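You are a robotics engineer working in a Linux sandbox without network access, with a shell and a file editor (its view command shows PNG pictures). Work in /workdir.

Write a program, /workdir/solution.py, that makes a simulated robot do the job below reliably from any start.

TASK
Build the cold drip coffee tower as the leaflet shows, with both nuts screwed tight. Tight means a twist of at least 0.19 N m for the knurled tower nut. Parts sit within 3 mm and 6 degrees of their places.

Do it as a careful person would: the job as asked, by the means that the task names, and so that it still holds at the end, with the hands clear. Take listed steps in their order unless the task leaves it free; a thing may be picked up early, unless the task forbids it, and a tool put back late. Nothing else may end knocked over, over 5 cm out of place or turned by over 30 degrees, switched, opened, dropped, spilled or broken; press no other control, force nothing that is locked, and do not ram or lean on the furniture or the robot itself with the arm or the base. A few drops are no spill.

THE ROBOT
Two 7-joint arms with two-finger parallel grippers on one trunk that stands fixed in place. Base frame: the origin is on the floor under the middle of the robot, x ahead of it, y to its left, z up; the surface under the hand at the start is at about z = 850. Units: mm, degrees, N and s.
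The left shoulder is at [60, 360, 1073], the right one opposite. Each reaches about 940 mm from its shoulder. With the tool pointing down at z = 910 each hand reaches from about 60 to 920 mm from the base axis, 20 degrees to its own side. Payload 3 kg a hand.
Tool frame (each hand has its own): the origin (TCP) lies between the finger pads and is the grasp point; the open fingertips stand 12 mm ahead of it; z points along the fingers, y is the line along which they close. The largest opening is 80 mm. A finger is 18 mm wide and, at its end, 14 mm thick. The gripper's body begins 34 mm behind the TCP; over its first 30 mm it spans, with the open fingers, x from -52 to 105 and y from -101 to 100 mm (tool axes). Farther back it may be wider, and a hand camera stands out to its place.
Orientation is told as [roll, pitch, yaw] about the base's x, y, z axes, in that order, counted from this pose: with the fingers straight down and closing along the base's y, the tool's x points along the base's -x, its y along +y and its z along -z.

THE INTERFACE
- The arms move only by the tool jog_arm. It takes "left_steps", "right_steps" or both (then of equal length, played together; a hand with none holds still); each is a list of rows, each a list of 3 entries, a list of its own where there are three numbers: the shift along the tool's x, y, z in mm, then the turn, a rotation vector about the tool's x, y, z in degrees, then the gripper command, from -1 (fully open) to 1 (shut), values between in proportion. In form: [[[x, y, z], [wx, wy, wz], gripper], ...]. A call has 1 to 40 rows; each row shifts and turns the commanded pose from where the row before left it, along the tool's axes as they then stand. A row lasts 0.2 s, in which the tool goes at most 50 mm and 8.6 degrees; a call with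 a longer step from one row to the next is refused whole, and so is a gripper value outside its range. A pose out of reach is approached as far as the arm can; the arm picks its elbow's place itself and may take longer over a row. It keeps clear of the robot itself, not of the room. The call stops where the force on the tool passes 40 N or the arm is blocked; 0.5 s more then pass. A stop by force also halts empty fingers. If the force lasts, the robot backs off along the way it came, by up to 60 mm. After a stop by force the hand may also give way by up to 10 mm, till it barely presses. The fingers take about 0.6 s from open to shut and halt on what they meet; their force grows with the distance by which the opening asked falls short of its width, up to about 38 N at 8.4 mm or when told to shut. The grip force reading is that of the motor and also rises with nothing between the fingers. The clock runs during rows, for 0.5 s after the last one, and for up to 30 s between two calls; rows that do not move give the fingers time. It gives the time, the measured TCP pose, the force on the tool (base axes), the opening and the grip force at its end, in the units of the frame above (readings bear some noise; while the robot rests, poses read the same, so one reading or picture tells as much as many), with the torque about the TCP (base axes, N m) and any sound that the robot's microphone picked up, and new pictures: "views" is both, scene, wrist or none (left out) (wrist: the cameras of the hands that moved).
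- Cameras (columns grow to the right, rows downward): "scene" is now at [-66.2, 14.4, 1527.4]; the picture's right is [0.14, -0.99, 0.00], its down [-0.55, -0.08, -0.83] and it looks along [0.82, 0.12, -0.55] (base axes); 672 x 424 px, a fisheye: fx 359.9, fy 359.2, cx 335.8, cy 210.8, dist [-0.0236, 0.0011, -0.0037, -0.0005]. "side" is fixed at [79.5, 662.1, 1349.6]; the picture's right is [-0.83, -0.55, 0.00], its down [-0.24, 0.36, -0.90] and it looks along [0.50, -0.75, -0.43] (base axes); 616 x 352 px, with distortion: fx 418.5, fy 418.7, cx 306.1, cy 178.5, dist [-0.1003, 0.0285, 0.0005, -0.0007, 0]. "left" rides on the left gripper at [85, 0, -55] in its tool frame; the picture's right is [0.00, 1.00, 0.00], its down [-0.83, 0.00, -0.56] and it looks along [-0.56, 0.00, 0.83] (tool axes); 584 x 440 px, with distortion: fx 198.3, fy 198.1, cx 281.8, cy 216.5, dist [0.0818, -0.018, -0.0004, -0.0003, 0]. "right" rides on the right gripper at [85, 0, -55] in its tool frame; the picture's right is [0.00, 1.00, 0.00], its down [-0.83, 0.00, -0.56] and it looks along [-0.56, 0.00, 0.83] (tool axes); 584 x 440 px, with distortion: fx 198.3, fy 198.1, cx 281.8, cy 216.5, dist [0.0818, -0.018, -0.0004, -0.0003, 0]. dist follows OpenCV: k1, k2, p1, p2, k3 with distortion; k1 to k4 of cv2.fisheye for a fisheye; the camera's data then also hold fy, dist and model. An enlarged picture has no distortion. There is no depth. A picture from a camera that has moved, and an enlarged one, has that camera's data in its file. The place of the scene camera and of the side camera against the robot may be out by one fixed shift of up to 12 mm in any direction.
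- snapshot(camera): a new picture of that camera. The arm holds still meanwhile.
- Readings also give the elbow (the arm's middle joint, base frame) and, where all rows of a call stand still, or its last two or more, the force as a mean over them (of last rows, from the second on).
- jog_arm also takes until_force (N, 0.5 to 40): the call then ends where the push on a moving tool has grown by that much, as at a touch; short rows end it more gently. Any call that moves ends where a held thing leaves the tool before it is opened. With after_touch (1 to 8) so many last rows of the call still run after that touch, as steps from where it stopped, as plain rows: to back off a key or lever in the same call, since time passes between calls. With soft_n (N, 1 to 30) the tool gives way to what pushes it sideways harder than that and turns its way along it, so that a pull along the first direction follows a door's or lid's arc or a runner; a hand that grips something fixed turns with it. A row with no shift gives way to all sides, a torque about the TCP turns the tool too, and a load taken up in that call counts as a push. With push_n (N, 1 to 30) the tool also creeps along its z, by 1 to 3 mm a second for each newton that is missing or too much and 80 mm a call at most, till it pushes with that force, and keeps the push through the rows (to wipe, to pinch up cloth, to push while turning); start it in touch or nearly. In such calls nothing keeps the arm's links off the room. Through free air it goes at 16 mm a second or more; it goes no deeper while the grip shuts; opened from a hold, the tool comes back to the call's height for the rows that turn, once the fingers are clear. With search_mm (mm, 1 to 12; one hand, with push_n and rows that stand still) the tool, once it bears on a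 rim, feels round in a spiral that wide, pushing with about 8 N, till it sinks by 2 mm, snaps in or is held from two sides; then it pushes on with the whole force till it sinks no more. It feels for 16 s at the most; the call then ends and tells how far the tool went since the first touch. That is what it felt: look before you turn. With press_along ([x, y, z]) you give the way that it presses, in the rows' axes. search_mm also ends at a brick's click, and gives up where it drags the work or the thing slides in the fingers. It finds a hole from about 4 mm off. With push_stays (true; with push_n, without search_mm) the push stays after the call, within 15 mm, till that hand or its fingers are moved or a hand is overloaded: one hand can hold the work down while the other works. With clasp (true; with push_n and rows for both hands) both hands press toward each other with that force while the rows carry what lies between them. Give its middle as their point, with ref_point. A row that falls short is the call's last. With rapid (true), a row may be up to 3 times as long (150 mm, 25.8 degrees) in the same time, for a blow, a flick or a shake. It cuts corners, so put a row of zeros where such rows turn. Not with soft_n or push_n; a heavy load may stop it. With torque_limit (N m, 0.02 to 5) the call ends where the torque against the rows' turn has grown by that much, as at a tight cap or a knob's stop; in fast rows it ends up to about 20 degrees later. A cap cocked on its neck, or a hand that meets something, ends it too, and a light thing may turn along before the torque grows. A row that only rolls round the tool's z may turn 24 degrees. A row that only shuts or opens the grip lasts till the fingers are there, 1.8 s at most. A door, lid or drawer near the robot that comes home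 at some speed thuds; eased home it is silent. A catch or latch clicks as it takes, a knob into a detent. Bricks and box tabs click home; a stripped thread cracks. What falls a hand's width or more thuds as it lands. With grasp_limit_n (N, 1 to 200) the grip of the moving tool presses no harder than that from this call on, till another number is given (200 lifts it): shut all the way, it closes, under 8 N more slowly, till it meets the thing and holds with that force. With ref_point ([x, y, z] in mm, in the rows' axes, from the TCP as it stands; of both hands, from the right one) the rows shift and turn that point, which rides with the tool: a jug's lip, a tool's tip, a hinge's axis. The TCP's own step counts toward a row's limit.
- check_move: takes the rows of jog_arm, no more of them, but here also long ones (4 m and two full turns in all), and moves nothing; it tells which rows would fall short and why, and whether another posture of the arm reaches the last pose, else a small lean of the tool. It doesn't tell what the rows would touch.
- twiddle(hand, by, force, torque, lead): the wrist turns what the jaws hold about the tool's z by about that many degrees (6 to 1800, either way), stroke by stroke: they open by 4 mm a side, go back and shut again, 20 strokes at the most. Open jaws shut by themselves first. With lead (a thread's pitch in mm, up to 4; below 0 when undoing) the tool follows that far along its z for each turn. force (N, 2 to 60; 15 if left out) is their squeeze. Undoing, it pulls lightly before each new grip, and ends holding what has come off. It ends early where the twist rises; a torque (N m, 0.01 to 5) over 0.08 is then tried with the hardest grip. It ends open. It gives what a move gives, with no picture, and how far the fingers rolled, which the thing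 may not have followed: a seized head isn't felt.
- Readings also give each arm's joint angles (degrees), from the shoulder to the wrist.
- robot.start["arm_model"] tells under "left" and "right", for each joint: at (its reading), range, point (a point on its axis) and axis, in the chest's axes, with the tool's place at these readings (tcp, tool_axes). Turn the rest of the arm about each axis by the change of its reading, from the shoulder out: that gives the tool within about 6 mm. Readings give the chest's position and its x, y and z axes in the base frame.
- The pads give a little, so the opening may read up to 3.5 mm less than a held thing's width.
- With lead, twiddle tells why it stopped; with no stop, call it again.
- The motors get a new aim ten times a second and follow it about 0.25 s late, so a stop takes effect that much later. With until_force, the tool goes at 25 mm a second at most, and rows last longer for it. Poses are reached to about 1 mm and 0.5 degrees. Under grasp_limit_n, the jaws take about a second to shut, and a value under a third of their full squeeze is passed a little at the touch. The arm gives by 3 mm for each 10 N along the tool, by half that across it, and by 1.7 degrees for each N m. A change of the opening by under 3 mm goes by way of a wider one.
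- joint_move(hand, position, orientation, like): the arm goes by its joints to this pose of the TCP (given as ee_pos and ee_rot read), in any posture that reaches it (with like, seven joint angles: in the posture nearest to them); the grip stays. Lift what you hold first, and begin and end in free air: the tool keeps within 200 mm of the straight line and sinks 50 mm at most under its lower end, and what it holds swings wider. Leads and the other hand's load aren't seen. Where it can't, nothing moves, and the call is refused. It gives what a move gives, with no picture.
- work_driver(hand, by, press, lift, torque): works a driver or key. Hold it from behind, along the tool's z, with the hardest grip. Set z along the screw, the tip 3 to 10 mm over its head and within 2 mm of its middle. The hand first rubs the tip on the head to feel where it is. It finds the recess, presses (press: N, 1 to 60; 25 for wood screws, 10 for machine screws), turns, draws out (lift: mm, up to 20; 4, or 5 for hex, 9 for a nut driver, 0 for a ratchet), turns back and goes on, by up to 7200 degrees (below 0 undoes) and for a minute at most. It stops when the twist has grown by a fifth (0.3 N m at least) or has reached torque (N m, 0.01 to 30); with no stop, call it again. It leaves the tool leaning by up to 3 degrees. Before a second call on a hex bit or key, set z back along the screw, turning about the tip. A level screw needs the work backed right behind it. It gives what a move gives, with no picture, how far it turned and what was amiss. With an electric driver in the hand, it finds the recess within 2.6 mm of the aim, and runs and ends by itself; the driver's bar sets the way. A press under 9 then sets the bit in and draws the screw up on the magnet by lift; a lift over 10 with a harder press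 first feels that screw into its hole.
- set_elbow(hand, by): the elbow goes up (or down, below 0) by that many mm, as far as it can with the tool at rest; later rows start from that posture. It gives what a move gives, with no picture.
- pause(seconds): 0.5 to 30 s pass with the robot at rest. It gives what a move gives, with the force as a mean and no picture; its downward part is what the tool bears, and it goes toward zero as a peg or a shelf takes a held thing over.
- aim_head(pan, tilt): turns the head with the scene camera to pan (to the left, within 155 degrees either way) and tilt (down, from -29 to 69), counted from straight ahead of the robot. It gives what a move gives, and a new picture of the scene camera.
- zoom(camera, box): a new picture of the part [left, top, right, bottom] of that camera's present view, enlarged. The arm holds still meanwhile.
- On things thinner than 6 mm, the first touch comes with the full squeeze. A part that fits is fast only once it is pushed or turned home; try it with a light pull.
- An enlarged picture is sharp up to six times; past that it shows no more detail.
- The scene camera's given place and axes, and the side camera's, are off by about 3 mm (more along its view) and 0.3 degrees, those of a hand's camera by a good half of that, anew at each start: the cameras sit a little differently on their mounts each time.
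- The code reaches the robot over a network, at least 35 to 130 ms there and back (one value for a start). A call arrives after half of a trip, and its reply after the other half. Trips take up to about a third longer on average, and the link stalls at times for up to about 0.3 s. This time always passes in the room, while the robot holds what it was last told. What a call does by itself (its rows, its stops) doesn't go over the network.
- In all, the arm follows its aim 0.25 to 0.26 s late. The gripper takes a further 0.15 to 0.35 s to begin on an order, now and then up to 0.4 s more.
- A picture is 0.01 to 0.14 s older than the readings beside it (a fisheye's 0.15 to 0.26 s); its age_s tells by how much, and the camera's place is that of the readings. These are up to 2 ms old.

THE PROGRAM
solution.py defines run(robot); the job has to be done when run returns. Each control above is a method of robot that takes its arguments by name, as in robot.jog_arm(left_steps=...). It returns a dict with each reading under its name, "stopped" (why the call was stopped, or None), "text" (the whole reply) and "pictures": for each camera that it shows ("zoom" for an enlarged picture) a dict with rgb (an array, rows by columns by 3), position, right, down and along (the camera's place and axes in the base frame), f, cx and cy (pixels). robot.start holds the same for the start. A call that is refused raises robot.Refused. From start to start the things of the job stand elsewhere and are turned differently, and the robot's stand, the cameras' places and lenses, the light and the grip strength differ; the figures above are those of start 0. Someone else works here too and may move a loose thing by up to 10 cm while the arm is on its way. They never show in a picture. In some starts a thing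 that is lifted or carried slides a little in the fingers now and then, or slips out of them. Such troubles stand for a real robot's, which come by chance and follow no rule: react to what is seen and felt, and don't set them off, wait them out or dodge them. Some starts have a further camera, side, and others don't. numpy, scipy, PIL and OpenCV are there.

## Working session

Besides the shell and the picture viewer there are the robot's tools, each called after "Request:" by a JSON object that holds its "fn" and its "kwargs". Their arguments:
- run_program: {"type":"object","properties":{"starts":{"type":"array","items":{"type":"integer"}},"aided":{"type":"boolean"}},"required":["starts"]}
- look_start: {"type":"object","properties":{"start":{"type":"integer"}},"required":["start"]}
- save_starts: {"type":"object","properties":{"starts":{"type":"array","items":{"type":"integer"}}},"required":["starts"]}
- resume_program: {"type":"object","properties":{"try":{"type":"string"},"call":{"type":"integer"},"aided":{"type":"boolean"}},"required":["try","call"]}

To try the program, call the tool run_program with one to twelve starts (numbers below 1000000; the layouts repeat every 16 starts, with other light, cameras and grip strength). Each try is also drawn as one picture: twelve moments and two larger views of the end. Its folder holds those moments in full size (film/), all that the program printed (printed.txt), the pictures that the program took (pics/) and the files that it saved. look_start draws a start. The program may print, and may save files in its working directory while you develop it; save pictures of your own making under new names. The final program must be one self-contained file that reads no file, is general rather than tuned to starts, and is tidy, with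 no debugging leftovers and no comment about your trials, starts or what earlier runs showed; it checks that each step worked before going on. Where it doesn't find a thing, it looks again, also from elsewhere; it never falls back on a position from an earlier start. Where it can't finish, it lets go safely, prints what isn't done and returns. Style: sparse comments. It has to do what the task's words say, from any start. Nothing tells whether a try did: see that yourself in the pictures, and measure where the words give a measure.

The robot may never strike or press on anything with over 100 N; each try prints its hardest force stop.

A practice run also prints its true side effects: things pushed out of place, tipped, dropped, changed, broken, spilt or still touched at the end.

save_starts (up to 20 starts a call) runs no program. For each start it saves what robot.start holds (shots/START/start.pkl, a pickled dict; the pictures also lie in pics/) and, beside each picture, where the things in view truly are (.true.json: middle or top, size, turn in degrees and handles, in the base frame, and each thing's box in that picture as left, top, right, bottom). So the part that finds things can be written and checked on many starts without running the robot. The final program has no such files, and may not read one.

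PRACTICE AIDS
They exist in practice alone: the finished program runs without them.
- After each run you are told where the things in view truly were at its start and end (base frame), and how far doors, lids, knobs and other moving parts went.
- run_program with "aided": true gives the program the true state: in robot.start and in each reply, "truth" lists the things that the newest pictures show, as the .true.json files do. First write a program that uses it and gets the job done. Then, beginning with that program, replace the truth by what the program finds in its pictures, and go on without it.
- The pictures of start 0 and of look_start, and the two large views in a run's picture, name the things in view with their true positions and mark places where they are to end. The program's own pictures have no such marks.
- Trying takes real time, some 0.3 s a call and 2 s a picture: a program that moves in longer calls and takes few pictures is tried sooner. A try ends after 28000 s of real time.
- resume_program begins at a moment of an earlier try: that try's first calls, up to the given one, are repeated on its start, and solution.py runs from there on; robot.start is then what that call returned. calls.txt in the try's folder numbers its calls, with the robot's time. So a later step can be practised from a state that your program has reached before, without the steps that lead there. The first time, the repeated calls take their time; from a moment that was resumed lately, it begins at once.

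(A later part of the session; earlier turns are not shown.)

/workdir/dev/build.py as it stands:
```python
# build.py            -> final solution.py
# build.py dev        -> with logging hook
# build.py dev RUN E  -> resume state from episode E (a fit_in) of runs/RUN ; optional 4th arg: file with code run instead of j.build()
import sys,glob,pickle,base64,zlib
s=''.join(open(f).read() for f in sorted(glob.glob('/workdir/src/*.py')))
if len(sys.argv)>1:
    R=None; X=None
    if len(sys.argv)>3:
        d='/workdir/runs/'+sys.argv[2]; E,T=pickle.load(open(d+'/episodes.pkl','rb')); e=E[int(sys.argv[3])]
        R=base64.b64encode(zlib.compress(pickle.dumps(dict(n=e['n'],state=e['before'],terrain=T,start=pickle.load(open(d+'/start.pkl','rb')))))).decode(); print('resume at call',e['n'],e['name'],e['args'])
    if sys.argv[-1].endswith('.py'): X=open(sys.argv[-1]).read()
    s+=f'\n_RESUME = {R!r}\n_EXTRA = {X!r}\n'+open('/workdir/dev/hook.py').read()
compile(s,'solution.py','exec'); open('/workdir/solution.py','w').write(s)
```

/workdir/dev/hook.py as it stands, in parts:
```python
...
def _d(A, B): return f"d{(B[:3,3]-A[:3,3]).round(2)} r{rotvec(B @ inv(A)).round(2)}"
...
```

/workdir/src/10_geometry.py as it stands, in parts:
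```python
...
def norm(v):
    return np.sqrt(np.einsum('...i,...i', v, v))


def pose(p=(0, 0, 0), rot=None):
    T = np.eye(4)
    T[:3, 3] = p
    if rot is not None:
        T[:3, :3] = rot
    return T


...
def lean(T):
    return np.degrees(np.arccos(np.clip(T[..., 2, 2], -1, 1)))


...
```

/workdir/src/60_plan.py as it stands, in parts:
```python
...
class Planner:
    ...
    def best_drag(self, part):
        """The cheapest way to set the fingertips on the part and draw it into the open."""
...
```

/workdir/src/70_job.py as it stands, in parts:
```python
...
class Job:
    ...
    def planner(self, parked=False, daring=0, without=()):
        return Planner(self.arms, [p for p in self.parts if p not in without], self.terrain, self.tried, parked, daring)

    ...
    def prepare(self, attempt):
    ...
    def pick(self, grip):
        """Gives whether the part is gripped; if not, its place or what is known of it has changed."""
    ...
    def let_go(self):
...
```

```bash
cd /workdir && cat src/60_plan.py
```

```text
# ---------------------------------------------------------------- choosing grips and ways

SPINS = np.array([turn(angle * Z) for angle in range(0, 360, 15)])
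STAND_OFF = 80
STROKE = 100  # how far a slanted hand turns a nut at a time
TRUNK = np.array([(-70, 0, z, 140) for z in range(700, 1700, 100)], float)


def crowding(gap, least, ample):
    """A cost that is small for an ample gap and endless below the least one."""
    return np.where(gap < least, np.inf, (ample / np.maximum(gap, least)) ** 2)


def within(balls, point, radius):
    return balls[norm(balls[:, :2] - point[:2]) < radius + balls[:, 3]]


def slant_cost(tools):
    slant = 180 - lean(tools)
    return np.where(slant > 86, np.inf, (slant / 40) ** 2)


@dataclass(eq=False)
class Target:
    """Where a part may be let go: on the tower; with a tilt, on a free spot; without a pose, into the other hand."""
    pose: np.ndarray
    depth: float = 0  # how far it slides in
    fall: float = 0  # how far above its seat it is let go
    support: Part = None
    tilt: float = None
    cost: float = 0

    def tools(self, shape, grasp):
        if self.pose is None:
            return SPINS @ DOWN
        if self.tilt is None:
            return shift(z=self.fall) @ self.pose @ SPINS @ grasp
        return self.pose @ SPINS @ resting(shape, turn(self.tilt * grasp[:3, 1]), np.zeros(3)) @ grasp

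    def spin_costs(self, kind):
        if self.tilt is not None or not kind.period:
            return np.zeros(len(SPINS))
        return np.where(np.arange(0, 360, 15) % kind.period, 7 if kind.shape is VALVE else np.inf, 0)


@dataclass
class Grip:
    arm: Arm
    part: Part
    grasp: np.ndarray  # the tool's pose in the part's frame
    width: float
    opening: float
    joints: np.ndarray  # the posture at the stand-off
    way: np.ndarray = None  # with a way, the part is not lifted but drawn along under the fingertips


class Planner:
    """Judges poses and ways against the scene as it is known now."""

    def __init__(self, arms, parts, terrain, tried, parked, daring):
        self.arms, self.parts, self.terrain, self.parked = arms, parts, terrain, parked
        self.tried = tried  # arms and tool poses that came to nothing
        self.daring = daring  # how much is given up of the allowance round the arm and the backdrop
        self.level = terrain.level if terrain else COUNTER
        self.top = max([self.level + ROD_TOP] + [p.skin[:, 2].max() for p in parts if p.seat is not None])
        self.balls, self.bulk = cache(self.balls), cache(self.bulk)

    def balls(self, *without):
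        return as_balls(np.vstack([np.empty((0, 3))] + [p.skin for p in self.parts if p not in without]))

    def bulk(self, arm, without):
        """Coarse balls for all that the arm has to keep away from."""
        other = next(a for a in self.arms if a is not arm)
        tool, joints = (other.home, other.home_joints) if self.parked else (other.tool, other.joints)
        links = [as_balls(np.linspace(a[0], b[0], 6), radius + 20) for a, b, radius in other.chain.links(joints[None])]
        return np.vstack([as_balls(thinned(self.balls(without)[:, :3], 14), 4), TRUNK, *links,
                          as_balls(apply(tool, [(10, 0, -85)]), 145), *([self.terrain.backdrop] if self.terrain else [])])

    def opening(self, width):
        return min(80, width + 15 - self.daring / 2.5)

    def stand_off(self, part, tools):
        """Where the hand halts on its way to these poses at the part; never down in the sink."""
        return shift(z=self.level - self.terrain.floor(part.middle)) @ tools @ shift(z=-STAND_OFF)

    def lift(self, part):
        """How far the part is lifted straight up."""
        on_tower = any(p.seat is not None and norm(p.skin[:, :2] - part.middle[:2]).min() < 15 for p in self.parts)
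        return max(50, (self.top + 25 if on_tower else self.level + 125) - part.skin[:, 2].min())

    def hand_cost(self, tools, opening, ways, close, others):
        """The cost of the hand's clearance at each tool pose, and on the ways that start there."""
        boxes, cost, spot = hand_boxes(opening), slant_cost(tools), tools[:, :3, 3].mean(0)
        extremes = np.vstack([corners(*box) for box in boxes])
        heights = tools[:, 2, :3] @ extremes.T + tools[:, 2, 3:] - self.terrain.floor(spot)
        cost += crowding(heights.min(1), 1.2, 1.2) + crowding(heights[:, 48:].min(1), 6, 14)
        others = np.vstack([others, self.terrain.bowl]) if spot[2] < self.level else others
        relief = np.vstack([within(self.terrain.relief, spot, 70), within(self.terrain.relief, spot, 170)[::7]])
        for balls, least, ample in ((close, 0.7, 0.7), (relief, 1, 3), (within(others, spot, 330), 2.5, 8),
                                    (within(self.terrain.backdrop, spot, 400) - (0, 0, 0, self.daring), 6, 18)):
            todo = np.isfinite(cost)
            cost[todo] += crowding(np.min([hand_gap(T[todo], boxes, balls) for T in (tools, *ways)], 0), least, ample)
        todo = np.isfinite(cost)
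        cost[todo] += 0.5 * np.maximum(0, 18 - hand_gap(tools[todo], boxes, within(self.terrain.clutter, spot, 330)))
        return cost

    def posture_cost(self, arm, part, cost, tools, ways):
        """Adds the cost of the best posture for each tool pose; gives also its joints at the first way's end."""
        total, joints = np.full(len(tools), np.inf), np.zeros((len(tools), 7))
        if not np.isfinite(cost).any():
            return total, joints
        index, first = arm.chain.postures(tools[np.isfinite(cost)])
        index = np.flatnonzero(np.isfinite(cost))[index]
        cost = cost + (np.minimum(0, tools[:, 1, 3] * arm.outward + 100) / 130) ** 2
        for tried in (T for other, T in self.tried if other is arm):
            miss = inv(tried) @ tools
            away = norm(miss[:, :3, 3])
            cost += 3 * (away < 120) + 15 * np.exp(-(norm(rotvec(miss)) / 50) ** 2) * (away < 35)
        cost, q = cost[index], first
        for goals in (tools, *ways[::-1]):
            if not len(index):
                return total, joints
            q, reached = arm.chain.solve(first, goals[index])
            cost = cost + np.where(reached, 0, np.inf) + crowding(arm.chain.slack(q), 8, 12)
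            cost += crowding(arm.chain.arm_gap(q, self.bulk(arm, part), self.level + 20) + self.daring, 8, 18)
            good = np.isfinite(cost)
            index, first, q, cost = index[good], first[good], q[good], cost[good]
        cost += np.abs(q - arm.joints).sum(1) / 400 + (q[:, 2] / 70) ** 2
        order = np.argsort(-cost)
        total[index[order]], joints[index[order]] = cost[order], q[order]
        return total, joints

    def pick_costs(self, arms, part, grasps, width):
        tools = part.pose @ grasps
        ways = [tools @ shift(z=-back) for back in (15, 40, STAND_OFF)] + [shift(z=50) @ tools]
        cost = self.hand_cost(tools, self.opening(width), ways, as_balls(part.skin), self.balls(part))
        todo = np.isfinite(cost)
        cost[todo] += crowding(hand_gap(tools[todo], hand_boxes(width + 3), as_balls(part.skin)), 0.9, 0)
        if part.kind.period == 180:
            cost += crowding(np.abs(grasps[:, 1, 1]), 0.75, 0)
        ways = [self.stand_off(part, tools), shift(z=self.lift(part)) @ tools]
        return [self.posture_cost(arm, part, cost, tools, ways) for arm in arms]

    def entry(self, target):
        """How far above the target a part arrives."""
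        return self.top + 28 - target.pose[2, 3] - target.fall if target.tilt is None else 120

    def place_costs(self, arms, part, grasp, width, target):
        if target.pose is None:
            cost = min([np.inf] + [cost for cost, *_ in self.second_grasps(part, grasp, width)])
            return [(np.full(len(SPINS), target.cost + cost), SPINS)] * len(arms)
        tools = target.tools(part.kind.shape, grasp)
        close = [target.support] if target.support and target.support.kind.shape is not BASE else []
        cost = self.hand_cost(tools, width + 9, [shift(z=40) @ tools],
                              as_balls(close[0].skin if close else np.empty((0, 3))), self.balls(part, *close))
        if target.tilt is not None:
            others, skin = cKDTree(self.balls(part)[:, :2]), thinned(part.kind.shape.skin, 6)
            for i, T in enumerate(tools @ inv(grasp)):
                cost[i] += crowding(others.query(apply(T, skin)[:, :2])[0].min() * self.terrain.even(apply(T, skin)), 6, 12)
        else:  # the camera should see the part from its side, and below the fingers
            sight = np.degrees(np.arccos(unit(apply(grasp, CAMERA_MOUNT[:3, 3]))[2]))
            cost += (max(0, 35 - sight) / 12) ** 2 + 70 * (part.kind.shape.height - grasp[2, 3] > 65)
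        cost += target.cost
        return [self.posture_cost(arm, part, cost, tools, [shift(z=self.entry(target)) @ tools]) for arm in arms]

    def best_grip(self, parts, targets, offsets):
        """The cheapest way to take one of the parts such that it can be let go at one of the targets."""
        kind, choices = parts[0].kind, []
        for part, (rank, (width, height)), pitch in itertools.product(parts, enumerate(kind.grips), range(-165, 181, 15)):
            spin, rot = heading(part.pose[2, :3]) * (lean(part.pose) > 8), turn((pitch + offsets[1]) * Y)
            lying = 70 < lean(part.pose) < 120  # then the pads keep to its upper side, clear of the floor
            side = lying * np.sign(rot[0, 2]) * max(4, 9 * np.abs(rot[0, :3]).sum() + 1.8 - width / 2)
            grasp = turn((spin + offsets[0]) * Z) @ shift(side, 0, height) @ rot @ DOWN @ shift(z=-3)
            pick = cache(lambda p=part, g=grasp, w=width: self.pick_costs(self.arms, p, SPINS @ g, w))
            least = 0.5 * rank + slant_cost(part.pose @ SPINS @ grasp).min()
            choices += [(least + t.cost + slant_cost(t.tools(kind.shape, grasp))[0], rank, part, grasp, width, pick, t)
                        for t in targets if np.isfinite(least)]
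        best, grip, index = np.inf, None, np.arange(len(SPINS))
        for least, rank, part, grasp, width, pick, target in sorted(choices, key=lambda choice: choice[0]):
            if least + 2.5 >= best:
                break
            able = [(arm, *found) for arm, found in zip(self.arms, pick()) if np.isfinite(found[0]).any()]
            places = self.place_costs([arm for arm, *_ in able], part, grasp, width, target) if able else []
            for (arm, cost, joints), (onward, _) in zip(able, places):
                cost = cost + 0.5 * rank + (onward + target.spin_costs(kind)[index - index[:, None]]).min(1)
                if cost.min() < best:
                    best, i = cost.min(), cost.argmin()
                    grip = Grip(arm, part, SPINS[i] @ grasp, width, self.opening(width), joints[i])
        return best, grip

    def ways_out(self, part):
        """Short ways on which the part can slide without meeting anything, those that gain most room first."""
        terrain, skin, gains = self.terrain, thinned(part.skin, 3), {}
        steps = terrain.relief[terrain.relief[:, 2] > max(skin[:, 2].min() + 3, self.level)]
        balls = within(np.vstack([self.balls(part), steps, terrain.clutter, terrain.backdrop]), part.middle, 400)
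        balls = np.vstack([balls, terrain.bowl]) if part.middle[2] < self.level else balls
        around, ways = cKDTree(balls[:, :3]), 45 * circle(16)
        for i, way in enumerate(ways):
            distance, nearest = around.query(skin + np.linspace(0, way, 8)[:, None])
            gaps, (start, end) = (distance - balls[nearest, 3]).min(1), part.middle + np.outer((0, 1), way)
            brinks = [min(30, point[0] - terrain.front, abs(terrain.from_sink(point))) for point in (start, end)]
            if gaps[1:].min() > min(gaps[0] - 0.5, 4) and brinks[1] >= brinks[0]:
                gains[i] = min(gaps[-1], 40) + min(norm(end - self.parts[0].pose[:3, 3]), 220) / 2 - max(end[0], 700)
        return ways[sorted(gains, key=gains.get, reverse=True)]

    def best_drag(self, part):
        """The cheapest way to set the fingertips on the part and draw it into the open."""
        shape, axis, opening = part.kind.shape, part.pose[:3, 2], part.kind.grips[0][0] / 2
        crest = part.skin[part.skin[:, 2] > part.skin[:, 2].max() - 2]
        length = np.ptp(crest @ axis) * (60 < lean(part.pose) < 120)
        tools = np.vstack([pose(crest.mean(0) + along * length * axis + 3 * Z) @ SPINS @ turn(pitch * Y) @ DOWN
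                           @ shift(9 * np.sign(pitch), 0, -12) for along in (0, -0.35, 0.35) for pitch in range(-60, 61, 15)])
        for way in self.ways_out(part)[:4]:
            ways = [self.stand_off(part, tools), pose(way - 6 * Z) @ tools, pose(way + 50 * Z) @ tools]
            cost = self.hand_cost(shift(z=-4) @ tools, opening, ways, as_balls(np.empty((0, 3))), self.balls(part))
            cost += 8 * np.abs(tools[:, :3, 1] @ axis) + norm(tools[:, :2, 3] - part.middle[:2]) / shape.size
            found = [(arm, *self.posture_cost(arm, part, cost, tools, ways)) for arm in self.arms]
            arm, cost, joints = min(found, key=lambda option: option[1].min())
            if cost[i := cost.argmin()] < np.inf:
                return Grip(arm, part, inv(part.pose) @ tools[i], 0, opening, joints[i], way)

    def best_release(self, arm, width, targets):
        """For the part in the hand: the best target, the tool's pose there and the posture above it."""
        best, grasp = (np.inf,), inv(arm.hold)
        for target in targets:
            if target.cost > best[0]:
                continue
            cost, joints = self.place_costs([arm], arm.load, grasp, width, target)[0]
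            cost += target.spin_costs(arm.load.kind)
            if cost.min() < best[0]:
                best = cost.min(), target, target.tools(arm.load.kind.shape, grasp)[cost.argmin()], joints[cost.argmin()]
        return best[1:]

    def second_grasps(self, part, grasp, width):
        """Ways for the other hand to take a part that is held like this: cost, grasp and width."""
        lattice = np.mgrid[:1:15j, :1:15j, :1:15j].reshape(3, -1).T
        hand = as_balls(apply(grasp, thinned(np.vstack([a + lattice * (b - a) for a, b in hand_boxes(width + 6)]), 4)))
        for (rank, (span, height)), pitch in itertools.product(enumerate(part.kind.grips[:3]), (0, 25, -25)):
            tools, boxes = SPINS @ shift(z=height) @ turn(pitch * Y) @ DOWN @ shift(z=-3), hand_boxes(span + 6)
            cost = 0.5 * rank + crowding(hand_gap(tools, boxes, as_balls(part.kind.shape.skin)), 1, 1)
            for back in (0, 20, 45):
                todo = np.isfinite(cost)
                cost[todo] += crowding(hand_gap(tools[todo] @ shift(z=-back), boxes, hand), 4, 8)
            if cost.min() < np.inf:
                yield cost.min(), tools[cost.argmin()], span

    def meeting(self, arm, other, targets):
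        """Where the arm holds its part out, in which posture, and how the other one takes it."""
        part, options = arm.load, []
        for cost, grasp, width in self.second_grasps(part, inv(arm.hold), arm.width):
            cost += min(self.place_costs([other], part, grasp, width, t)[0][0].min() for t in targets if t.pose is not None)
            facing = align(Z - (arm.hold @ grasp)[:3, 2], -arm.outward * Y)
            tools = np.array([shift(x, 0, self.top + 150) @ turn(yaw * Z) @ turn(roll * Y) @ facing for x, yaw, roll
                              in itertools.product((470, 550), (-20, 0, 20), range(15, 360, 30))])
            takes, cost = tools @ arm.hold @ grasp, np.full(len(tools), cost)
            cost, joints = self.posture_cost(arm, part, cost, tools, [tools, tools @ shift(z=-STAND_OFF)])
            cost, ready = self.posture_cost(other, part, cost, takes, [takes @ shift(z=-STAND_OFF)])
            if cost[i := cost.argmin()] < np.inf:
                options.append((cost[i], tools[i], joints[i], Grip(other, part, grasp, width, width + 10, ready[i])))
        if not options:
            raise Trouble(f'the {part.kind.name} cannot be passed to the other hand')
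        return min(options, key=lambda option: option[0])[1:]

    def turning_grip(self, nut):
        """A grip on the nut with room to turn it; a slanted one only if no upright hand gets there."""
        for pitch in (0, 20, -20, 35, -35):
            grasps = SPINS @ shift(z=17) @ turn(pitch * Y) @ DOWN
            tools, grips = nut.pose @ grasps, []
            ways = [shift(z=32) @ tools] + [nut.pose @ turn(a * STROKE * Z) @ grasps for a in (-0.5, -0.25, 0.25, 0.5)]
            room = self.hand_cost(tools, 40, ways, as_balls(nut.skin), self.balls(nut))
            for arm in self.arms:
                cost, joints = self.posture_cost(arm, nut, room, tools, ways)
                grips.append((cost.min(), Grip(arm, nut, grasps[cost.argmin()], 2 * NUT.radius, 40, joints[cost.argmin()])))
            cost, grip = min(grips, key=lambda option: option[0])
            if cost < np.inf:
                return grip
        raise Trouble('the nut is out of reach for turning')

    def gaps(self, arm, q):
        """For each posture, the gaps round the hand with its load, round the arm, and to the counter."""
        balls, tools = self.bulk(arm, arm.load), arm.chain.forward(q)[0]
        gap = hand_gap(tools, hand_boxes(arm.width), balls)
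        points = corners((-50, -100, -50), (110, 100, -34)) if not arm.load else apply(
            arm.hold, thinned(arm.load.kind.shape.skin, 12))
        points = np.vstack([points, 12 * Z]) @ tools[:, :3, :3].transpose(0, 2, 1) + tools[:, None, :3, 3]
        if arm.load:
            distance, nearest = cKDTree(balls[:, :3]).query(points)
            gap = np.minimum(gap, (distance - balls[nearest, 3]).min(1))
        return np.column_stack([gap, arm.chain.arm_gap(q, balls, self.level + 20), points[..., 2].min(1) - self.level - 30])

    def clearance(self, arm, q):
        return self.gaps(arm, q).min(1)

    def route(self, arm, goal):
        """Postures to pass through on the way to the goal posture."""
        def shortfall(a, b):
            q = np.linspace(a, b, 3 + int(np.abs(a - b).max() / 3))
            tools = arm.chain.forward(q)[0]
            away = norm(tools[:, None, :3, 3] - ends[:, :3, 3])
            wanted = np.minimum(35, (gaps - 2 + 0.12 * away[..., None]).min(1))
            lack = (wanted - self.gaps(arm, q)) * 35 / np.maximum(wanted, 15)
            low = np.minimum(self.level + 230, (ends[:, 2, 3] - 10 + 0.3 * (away - 60)).min(1)) - tools[:, 2, 3]
            far = tools[:, 0, 3] - max(680, ends[:, 0, 3].max() + 30)
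            return max(0, lack.max(), low.max() / 4, far.max() / 4)

        direct = np.linspace(arm.joints, goal, 5)
        poses, nodes = arm.chain.forward(direct)[0], [arm.joints, goal, arm.home_joints]
        ends, gaps = poses[::4], self.gaps(arm, direct[::4])
        for up, back in ((60, 0), (150, 0), (150, 90), (200, 180)):
            lifted = poses.copy()
            lifted[:, :2, 3] += back * unit(arm.chain.points[0, :2] - poses[:, :2, 3])
            lifted[:, 2, 3] = np.maximum(poses[:, 2, 3] + 30, self.top + up)
            q, reached = arm.chain.solve(direct, lifted, 25)
            q = np.vstack([q[reached & (arm.chain.slack(q) > 5)], arm.chain.postures(lifted[::2], (0, 45))[1]])
            nodes += list(q[self.clearance(arm, q) > 15]) if len(q) else []
        nodes, lacks = np.array(nodes), {}
        cost = np.abs(nodes[:, None] - nodes).max(2) + 30
        while True:
            onward, path = dijkstra(cost, indices=1, return_predecessors=True)[1], [0]
            while path[-1] != 1:
                path.append(onward[path[-1]])
            legs = list(itertools.pairwise(path))
            if all(leg in lacks for leg in legs):
                break
            for a, b in set(legs) - set(lacks):
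                lacks[a, b] = lacks[b, a] = shortfall(nodes[a], nodes[b])
                cost[a, b] = cost[b, a] = cost[a, b] + 40 * lacks[a, b] + 5 * lacks[a, b] ** 2
        if max(lacks[leg] for leg in legs) > 15:
            raise Blocked(f'there is no free way for the {arm.side} arm')
        return nodes[path]

    def travel(self, arm, goal, joints):
        stops = np.vstack([np.linspace(a, b, 2 + int(np.abs(b - a)[:6].max() / 60))[1:]
                           for a, b in itertools.pairwise(self.route(arm, joints))])
        for q, T in zip(stops, [*arm.chain.forward(stops)[0][:-1], goal]):
            arm.swing(T, q)

    def vantages(self, arm, point, distance, count, spread):
        """Free poses and postures from which the camera sees the point, as different as the spread asks."""
        tools = []
        for yaw, bearing, height in itertools.product(range(0, 360, 40), range(90, 271, 45), (55, 75)):
            out = apply(turn(bearing * Z) @ turn(-height * Y), X)
            rot = turn(yaw * Z) @ DOWN
            rot = align(apply(rot, unit((-0.35, 0, 1))), -out) @ rot
            tools.append(pose(point + distance * out / out[2] ** 0.7) @ rot @ pose(-arm.mount[:3, 3]))
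        index, q = arm.chain.postures(np.array(tools), (0, 45))
        tools = np.array(tools)[index]
        good = (lean(tools) > 130) & (tools[:, 0, 3] < 800)
        good[good] = self.clearance(arm, q[good]) > 35 if good.any() else False
        tools, q, chosen = tools[good], q[good], []
        looks = np.hstack([2 * unit((tools @ arm.mount)[:, :3, 3] - point), spread * tools[:, :3, 0]])
        for _ in range(min(count, len(q))):
            novelty = norm(looks[:, None] - looks[chosen]).min(1, initial=9)
            chosen.append(np.argmax(novelty - np.abs(q - arm.joints)[:, :6].max(1) / 150
                                    - np.abs(q - arm.joints)[:, 6] / 600))
        return [(tools[i], q[i]) for i in sorted(chosen, key=lambda i: q[i, 6])]
```

```bash
cd /workdir && sed -n 300,350p src/70_job.py; cat dev/hook.py; W=200 dev/lg 030_start9 | tail -30
```

```text
        if grip := self.find_grip(parts, targets, (10, 14)):
            return grip
        for daring, part in itertools.product((0, 7, 14), parts):
            if grip := self.planner(True, daring).best_drag(part):
                return grip
        for part in parts:
            self.search_near(self.arm_near(part.middle), part)
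        raise Trouble(f'the {step.name} cannot be gripped where it was seen')

    def pick(self, grip):
        """Gives whether the part is gripped; if not, its place or what is known of it has changed."""
        arm, part, shape = grip.arm, grip.part, grip.part.kind.shape
        self.take_over(arm)
        planner, planned, views = self.planner(), part.pose, []
        self.venture = arm, part.pose @ grip.grasp
        planner.travel(arm, planner.stand_off(part, part.pose @ grip.grasp), grip.joints)
        arm.opening, stand_off = grip.opening, arm.tool
        for back in (36, 0):
            if not self.observe(arm, part, views):
                arm.move((stand_off, 20))
                self.tried.append(self.venture)
                self.search_near(arm, part)
                return False
            if differs(planned, part.pose, shape, 5, 8):
                arm.move((stand_off, 20))
                return False
            goal = part.pose @ grip.grasp @ shift(z=-back)
            arm.move((goal @ shift(z=-28), 5), (goal @ shift(z=-5), 5), (goal, 2), until_force=4)
            if 1.5 < norm((arm.tool - goal)[:3, 3]) < 8:  # rows stray a little, so a fingertip may have grazed the floor
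                arm.reach(goal)
            if norm((arm.tool - goal)[:3, 3]) > 3.5:
                arm.move((stand_off, 10))
                raise Trouble(f'the hand met something on its way to the {part.kind.name}')
        if grip.way is not None:
            arm.wipe(grip.way)
            self.search_near(arm, part)
            return False
        if not arm.take(grip):
            arm.move((stand_off, 10))
            raise Trouble(f'the fingers missed the {part.kind.name}')
        return True

    # ------------------------------------------------------------ building it in

    def refit_tower(self, arm, views):
        """Gives whether the tower stands about where it did."""
        tower, screens = self.tower, [(arm.load.kind.shape, arm.tool @ arm.hold)] if arm.load else []
        T = polish(tower, self.base.pose, views, (1.5, 1.5, 0.3, 0.05, 0.05, 1), None, screens, (2, 1.2, 0.7, 0.4, 0.2))
        if found := edge_match(tower, T, views, screens, 0.5, 0.01) > 0.36:
            self.set_tower(T)
        return found

# ================================================================ DEV HOOK
import pickle, time, traceback, base64, zlib
_L = open('log.txt', 'w'); _V = []; _E = []; _S = {}; _D = dict(n=0, t=0, depth=0, truth=None, chunk=0)
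np.set_printoptions(suppress=True, linewidth=200, precision=2)
def _log(*a): print(f"{_D['n']:4d} {_D['t']:6.1f}", ' ' * _D['depth'], *a, file=_L, flush=True)
def _p(T): return f"{T[:3,3].round(1)} lean {lean(T):.1f} yaw {heading(T[:3,0]):.1f}"
class _Spy:
    def __init__(s, r): s._r = r; s.start = r.start; s.Refused = r.Refused
    def __getattr__(s, name):
        def f(**kw):
            _D['n'] += 1; t0 = _D['t']
            try: r = getattr(s._r, name)(**kw)
            except s.Refused as e: _D['n'] -= 1; _log('REFUSED', name, str(e)[:300]); raise
            _D['t'] = r.get('t', _D['t'])
            if r.get('truth'): _D['truth'] = r['truth']
            h = kw.get('hand') or ('left' if 'left_steps' in kw else 'right')
            if name not in ('zoom', 'snapshot', 'check_move'):
                _log('.', name[:5], h[0], len(kw.get(h + '_steps', ())), {k: v for k, v in kw.items() if k in ('until_force', 'push_n', 'search_mm', 'by', 'torque_limit', 'soft_n')} or '',
                     r[h + '_ee_pos'], r[h + '_ee_rot'], 'F', r[h + '_ft_force'], 'T', r[h + '_ft_torque'], 'w', r[h + '_width'], r['stopped'] or '', r.get('sound') or '')
                if name == 'twiddle' or 'search_mm' in kw: _log('TEXT', [(k, v) for k, v in r.items() if not k.startswith(('left_', 'right_', 'chest', 'head', 'pictures', 'truth', 'text'))], r['text'][:400].replace('\n', ' | '))
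            return r
        return f
def _state(j):
    return dict(parts=[(p.kind.name, {k: v for k, v in vars(p).items() if k != 'kind'}) for p in j.parts], built={STEPS.index(s): j.parts.index(p) for s, p in j.built.items() if p in j.parts},
                arms=[dict(mount=a.mount, cast=a.cast, opening=a.opening, hold=a.hold, load=j.parts.index(a.load) if a.load in j.parts else None) for a in j.arms],
                readings={k: v for k, v in j.arms[0].readings.items() if k.startswith(('left_', 'right_'))})
def _restore(j, st, terrain):
    j.parts = [Part(KINDS[n], **d) for n, d in st['parts']]; j.base = j.parts[0]
    j.built = {STEPS[s]: j.parts[p] for s, p in st['built'].items()}
    for a, d in zip(j.arms, st['arms']): vars(a).update(d); a.load = None if d['load'] is None else j.parts[d['load']]
    j.terrain = Terrain.__new__(Terrain); vars(j.terrain).update({'sink': np.array([766., -615, 850]), **terrain}); vars(j.terrain).pop('backdrop', None)
def _flush():
    pickle.dump([v for v in _V[_D['chunk']:]], open(f"views{_D['chunk']:04d}.pkl", 'wb')); _V[_D['chunk']:] = [None] * (len(_V) - _D['chunk']); _D['chunk'] = len(_V)
_look = Arm.look
def _look2(a, *k, **kw):
    vs = _look(a, *k, **kw)
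    for v in vs:
        v.id = len(_V); _V.append((cv2.imencode('.jpg', v.rgb, [1, 97, cv2.IMWRITE_JPEG_SAMPLING_FACTOR, 0x111111])[1], v.camera, v.f, v.centre, v.tool, v.width, v.cast, _D['truth'], _D['n'])); _log('view', v.id)
        if len(_V) - _D['chunk'] >= 120: _flush()
    return vs
Arm.look = _look2
def _wrap(cls, name, show=None):
    if not hasattr(cls, name): return
    old = getattr(cls, name)
    def new(j, *a, **k):
        args = [x.side if isinstance(x, Arm) else ('step', STEPS.index(x), x.name) if isinstance(x, Step) else ('part', j.parts.index(x) if x in j.parts else -1, x.kind.name) if isinstance(x, Part) else [getattr(v, 'id', -1) for v in x] if isinstance(x, list) else '' for x in a]
        e = dict(name=name, n=_D['n'], args=args, v0=len(_V), before=_state(j)); _E.append(e)
        _log('>', name, f'E{len(_E) - 1}', *args); _D['depth'] += 1; c0 = time.process_time()
        try: r = old(j, *a, **k)
        except Exception as x: _log('!', name, repr(x)); raise
        finally: _D['depth'] -= 1; e.update(v1=len(_V), after=_state(j))
        _log('<', name, f'{time.process_time() - c0:.1f}s', show(j, r, e, *a) if show else r if isinstance(r, (bool, np.bool_)) else '')
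        return r
    setattr(cls, name, new)
def _d(A, B): return f"d{(B[:3,3]-A[:3,3]).round(2)} r{rotvec(B @ inv(A)).round(2)}"
def _tr(p):
    NM = {'tower base': 'base', 'glass carafe': 'carafe', 'carafe funnel': 'funnel', 'brass column': 'column', 'filter disc': 'filter', 'drip spreader': 'spreader', 'drip valve': 'valve', 'tank bung': 'bung', 'water tank': 'tank', 'tank lid': 'lid'}
    c = [t for t in _D['truth'] or [] if NM.get(t['name'], t['name']) == p.kind.name]
    if not c: return ''
    t = min(c, key=lambda t: norm(p.middle - t['centre'])); return f"TRUE-EST {(t['centre'] - p.middle).round(1)} tilt {t['tilt']} yaw {t['yaw']}"
for _n in 'survey prepare search_near search_tower search_all search_sink pick carry insert screw fit_in recover put_down turn_knob find_tower hand_over'.split(): _wrap(Job, _n)
_wrap(Job, 'calibrate', lambda j, r, e, a, *_: _d(CAMERA_MOUNT, a.mount) + ' base ' + _p(j.base.pose) + _tr(j.base))
_wrap(Job, 'choose_grip', lambda j, r, e, *_: f"{r.arm.side} part {_p(r.part.pose)} grasp {_p(r.grasp)} tool {_p(r.part.pose @ r.grasp)} q {r.joints.round()}")
_wrap(Job, 'observe', lambda j, r, e, a, p, *_: f"{r} {_d(e['before']['parts'][e['args'][1][1]][1]['pose'], p.pose)} {_p(p.pose)} {_tr(p)}")
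_wrap(Job, 'refit_hold', lambda j, r, e, a, *_: f"{r} {_d(e['before']['arms'][j.arms.index(a)]['hold'], a.hold)} {_tr(Part(a.load.kind, a.tool @ a.hold))}")
_wrap(Job, 'refit_tower', lambda j, r, e, *_: f"{r} {_d(e['before']['parts'][0][1]['pose'], j.base.pose)} {_p(j.base.pose)}")
_wrap(Job, 'inspect', lambda j, r, e, a, s, p, *_: f"{r} {_p(inv(j.base.pose) @ p.pose)} {_tr(p)}")
import fcntl, ctypes, gc, os
cv2.setNumThreads(1)
def _heavy(f, at):
    def g(*a, **k):
        vs = a[at]
        if _D.get('lock') or f.__name__ != 'top_view' and not (vs and vs[0].rgb.size > 2e6): return f(*a, **k)
        _D['lock'] = h = open('/tmp/heavy0', 'w')
        try: fcntl.flock(h, fcntl.LOCK_EX | fcntl.LOCK_NB)
        except OSError: _D['lock'] = h = open(f'/tmp/heavy{os.urandom(1)[0] % 2}', 'w'); fcntl.flock(h, fcntl.LOCK_EX)
        try: return f(*a, **k)
        finally:
            for v in vs: v.cache.clear(); [vars(v).pop(n, None) for n in ('edges', 'tones')]
            gc.collect(); ctypes.CDLL(None).malloc_trim(0); h.close(); _D['lock'] = None
    return g
candidates = _heavy(candidates, 1); identify = _heavy(identify, 1); top_view = _heavy(top_view, 0); counter_cast = _heavy(counter_cast, 0); Terrain.__init__ = _heavy(Terrain.__init__, 1)
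_fl = fit_loose
def fit_loose(kind, g, views, *a, **k):
    r = _fl(kind, g, views, *a, **k)
    if len(views) < 3: _log('fit', kind.name, f'{r[0]:.2f}')
    return r
def _run(j):
    try: j.build()
    except Trouble as t: print('STOPPED', t)
    j.let_go()
def run(robot):
    spy = _Spy(robot); R = pickle.loads(zlib.decompress(base64.b64decode(_RESUME))) if _RESUME else None
    if R: spy.start = {**R['start'], **{k: v for k, v in robot.start.items() if k != 'pictures'}}
    else: pickle.dump({**robot.start, 'pictures': {k: {**v, 'rgb': np.zeros_like(v['rgb'])} for k, v in robot.start['pictures'].items()}}, open('start.pkl', 'wb'))
    j = Job(spy); t0 = time.time()
    if R:
        _D['n'] = R['n']; j.arms[0].readings.update({**R['state']['readings'], **robot.start}); _restore(j, R['state'], R['terrain']); j.prepare = lambda a: None; pickle.dump(R['start'], open('start.pkl', 'wb'))
    try: exec(_EXTRA, globals(), dict(j=j)) if _EXTRA else _run(j)
    except Exception as x: _log(traceback.format_exc()); print('EXC', repr(x)[:150])
    finally:
        _flush(); pickle.dump((_E, j.terrain and {k: v for k, v in vars(j.terrain).items() if k not in ('relief', 'clutter', 'bowl', 'backdrop')}), open('episodes.pkl', 'wb'))
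 490 845.7 ! choose_grip Trouble('the filter cannot be gripped where it was seen')
 490 845.7 ! fit_in Trouble('the filter cannot be gripped where it was seen')
 490 845.7 > fit_in E159 ('step' 6 'filter')
 496 874.8 < search_near 
 496 874.8 ! choose_grip Trouble('the filter cannot be gripped where it was seen')
 496 874.8 ! fit_in Trouble('the filter cannot be gripped where it was seen')
 496 874.8 > fit_in E163 ('step' 6 'filter')
 502 904.2 < search_near 
 502 904.2 ! choose_grip Trouble('the filter cannot be gripped where it was seen')
 502 904.2 ! fit_in Trouble('the filter cannot be gripped where it was seen')
 502 904.2 > fit_in E167 ('step' 6 'filter')
 508 924.1 < search_near 
 508 924.1 ! choose_grip Trouble('the filter cannot be gripped where it was seen')
 508 924.1 ! fit_in Trouble('the filter cannot be gripped where it was seen')
 508 924.1 > fit_in E171 ('step' 6 'filter')
 514 943.6 < search_near 
 514 943.6 ! choose_grip Trouble('the filter cannot be gripped where it was seen')
 514 943.6 ! fit_in Trouble('the filter cannot be gripped where it was seen')
 514 943.6 > fit_in E175 ('step' 6 'filter')
 520 963.3 < search_near 
 520 963.3 ! choose_grip Trouble('the filter cannot be gripped where it was seen')
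 520 963.3 ! fit_in Trouble('the filter cannot be gripped where it was seen')
 520 963.3 > fit_in E179 ('step' 6 'filter')
 526 982.8 < search_near 
 526 982.8 ! choose_grip Trouble('the filter cannot be gripped where it was seen')
 526 982.8 ! fit_in Trouble('the filter cannot be gripped where it was seen')
 526 982.8 > fit_in E183 ('step' 6 'filter')
 532 1002.6 < search_near 
 532 1002.6 ! choose_grip Trouble('the filter cannot be gripped where it was seen')
 532 1002.6 ! fit_in Trouble('the filter cannot be gripped where it was seen')
```

```bash
cd /workdir && W=200 dev/lg 030_start9 | grep -n "filter" | head -20; cat dev/lg; ls dev
```

```text
91: 428 650.9 > fit_in E125 ('step' 6 'filter')
95: 437 665.9 ! fit_in Trouble('TEST DROP filter row 5')
100: 454 720.8 > fit_in E135 ('step' 6 'filter')
102: 460 740.5 ! choose_grip Trouble('the filter cannot be gripped where it was seen')
103: 460 740.5 ! fit_in Trouble('the filter cannot be gripped where it was seen')
104: 460 740.5 > fit_in E139 ('step' 6 'filter')
106: 466 759.6 ! choose_grip Trouble('the filter cannot be gripped where it was seen')
107: 466 759.6 ! fit_in Trouble('the filter cannot be gripped where it was seen')
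108: 466 759.6 > fit_in E143 ('step' 6 'filter')
110: 472 786.5 ! choose_grip Trouble('the filter cannot be gripped where it was seen')
111: 472 786.5 ! fit_in Trouble('the filter cannot be gripped where it was seen')
112: 472 786.5 > fit_in E147 ('step' 6 'filter')
114: 478 806.2 ! choose_grip Trouble('the filter cannot be gripped where it was seen')
115: 478 806.2 ! fit_in Trouble('the filter cannot be gripped where it was seen')
116: 478 806.2 > fit_in E151 ('step' 6 'filter')
118: 484 826.1 ! choose_grip Trouble('the filter cannot be gripped where it was seen')
119: 484 826.1 ! fit_in Trouble('the filter cannot be gripped where it was seen')
120: 484 826.1 > fit_in E155 ('step' 6 'filter')
122: 490 845.7 ! choose_grip Trouble('the filter cannot be gripped where it was seen')
123: 490 845.7 ! fit_in Trouble('the filter cannot be gripped where it was seen')
#!/bin/bash
# lg RUN [from_call to_call] : with range shows moves as well
f=$(ls -d /workdir/runs/$1 /workdir/runs/$1_* 2>/dev/null| head -1)/log.txt
if [ -n "$2" ]; then awk -v a=$2 -v b=$3 '$1>=a && $1<=b' $f | grep -v -E " view |> refit|> observe"; else grep -E "> fit_in|< (choose|observe|refit|inspect|search)|!|REFUSED|TEXT|Error" $f; fi | sed -E 's/ +/ /g; s/\[ /[/g; s/ \]/]/g; s/,//g; s/until_force/uf/; s/ [0-9.]+s (None )?/ /; s/TRUE-EST/TE/' | cut -c1-${W:-175}
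ba.py
base0.py
both.sh
build.py
collect.py
dims.py
ed.py
ep.py
flip.py
flip2.py
flip3.py
hook.py
ins.py
lg
mv
nuts
off.py
prof.py
rect.py
reobs.py
sab.py
sheet.py
slides.py
stats.py
t1.py
t10.py
t11.py
t12.py
t13.py
t14.py
t2.py
t3.py
t4.py
t5.py
t6.py
t7.py
t8.py
t9.py
terr.py
why.py
why2.py
why3.py
widths.py
```

```bash
cd /workdir && cat > dev/dragtest.py <<'EOF'
j.prepare(0)
for name in ('filter', 'nut', 'grounds glass', 'spreader', 'valve', 'bung', 'funnel'):
    try:
        for k in range(3):
            part = next(p for p in j.loose if p.kind.name == name) if False else [p for p in j.loose if p.kind.name == name][0]
            before = part.pose.copy()
            grip = j.planner(True, 0).best_drag(part)
            if not grip:
                print(name, 'no drag'); break
            n0 = len(_E)
            j.pick(grip)
            new = [p for p in j.loose if p.kind.name == name]
            new = min(new, key=lambda p, b=before: norm((p.pose - b)[:3, 3])) if new else None
            print(name, 'slant', round(180 - lean(before @ grip.grasp)), 'way', grip.way.round(), 'moved', new and _d(before, new.pose))
            if any(e['name'] == 'search_near' for e in _E[n0:]): break
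    except Trouble as t:
        print(name, t)
j.let_go()
EOF
sed -i 's/exec(_EXTRA, globals(), dict(j=j))/exec(_EXTRA, globals().update(j=j) or globals())/' dev/hook.py; cat dev/sab.py | head -40; python3 dev/build.py dev dev/dragtest.py
```

```text
# practice only: drops parts on purpose to exercise the recovery
global P_TILT, P_TOWER
P_TILT, P_TOWER = 0.0, 0.0
rg = np.random.default_rng(int(abs(j.arms[0].tool[:3, 3]).sum() * 10)); done = set(); carry0 = Job.carry
def carry(j, step, rg=rg, done=done, carry0=carry0):
    arm = j.carrier; part = arm.load
    if step not in done and part.kind.name == step.name:
        done.add(step); u = rg.random()
        if u < P_TILT:
            pl = j.planner(); tall = part.kind.shape.height > 45; slant = rg.uniform(25, 45) if 'shelf' in step.name else rg.uniform(55, 80) if tall else rg.uniform(85, 125)
            spots = [t.pose[:3, 3] for t in j.rests(part)]; spots = list({tuple(s): s for s in spots}.values())
            tools = np.array([pose(s + (70 + max(0, slant - 60) * 2.2 + 40 * tall) * Z) @ S @ turn(k * slant * Y) @ DOWN for s in spots for S in SPINS for k in (1, -1)])
            idx, q = arm.chain.postures(tools); ok = np.flatnonzero(pl.clearance(arm, q) > 12) if len(q) else []
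            if len(ok):
                i = ok[np.argmin(np.abs(q[ok] - arm.joints).sum(1) * rg.uniform(.5, 1, len(ok)))]; pl.travel(arm, tools[idx[i]], q[i])
                j.release(arm, 40); arm.rise(30); arm.lost = part; raise Trouble(f'TEST DROP {step.name} {slant:.0f}')
        elif u < P_TILT + P_TOWER:
            arm, target, tool = carry0(j, step)
            if target.tilt is None:
                arm.reach(pose(rg.uniform(8, 35) * circle(12)[rg.integers(12)]) @ arm.aim); j.release(arm, 40); arm.lost = part; raise Trouble(f'TEST DROP {step.name} on tower')
    return carry0(j, step)
Job.carry = carry
Job.screw = lambda j, step: None
rise0, fell = Arm.rise, set()
def rise(arm, height, j=j, rg=rg, rise0=rise0, fell=fell):
    k = len(j.built)
    if arm.load and arm.opening == 0 and k not in fell:
        fell.add(k)
        if rg.random() < 0.8:
            n, part = int(rg.integers(2, 6)), arm.load; up = arm.tool[2, :3]; side = np.cross(up, rg.normal(size=3)) * rg.uniform(0, 2.5)
            rows = [[(up * d + side * (i > 2)).tolist(), (rg.normal(size=3) * 1.2 * (i > 2)).tolist(), 1 if i < n else max(-1, 1 - (arm.width + 12) / 40)] for i, d in enumerate([4, 4, 4] + [min(22, (height - 12) / 5)] * 5)]
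            part.pose, arm.load, arm.lost = shift(z=100) @ arm.tool @ arm.hold, None, part
            arm.call('jog_arm', **{arm.side + '_steps': rows}); raise Trouble(f'TEST DROP {part.kind.name} row {n}')
    return rise0(arm, height)
Arm.rise = rise
_run(j)
```

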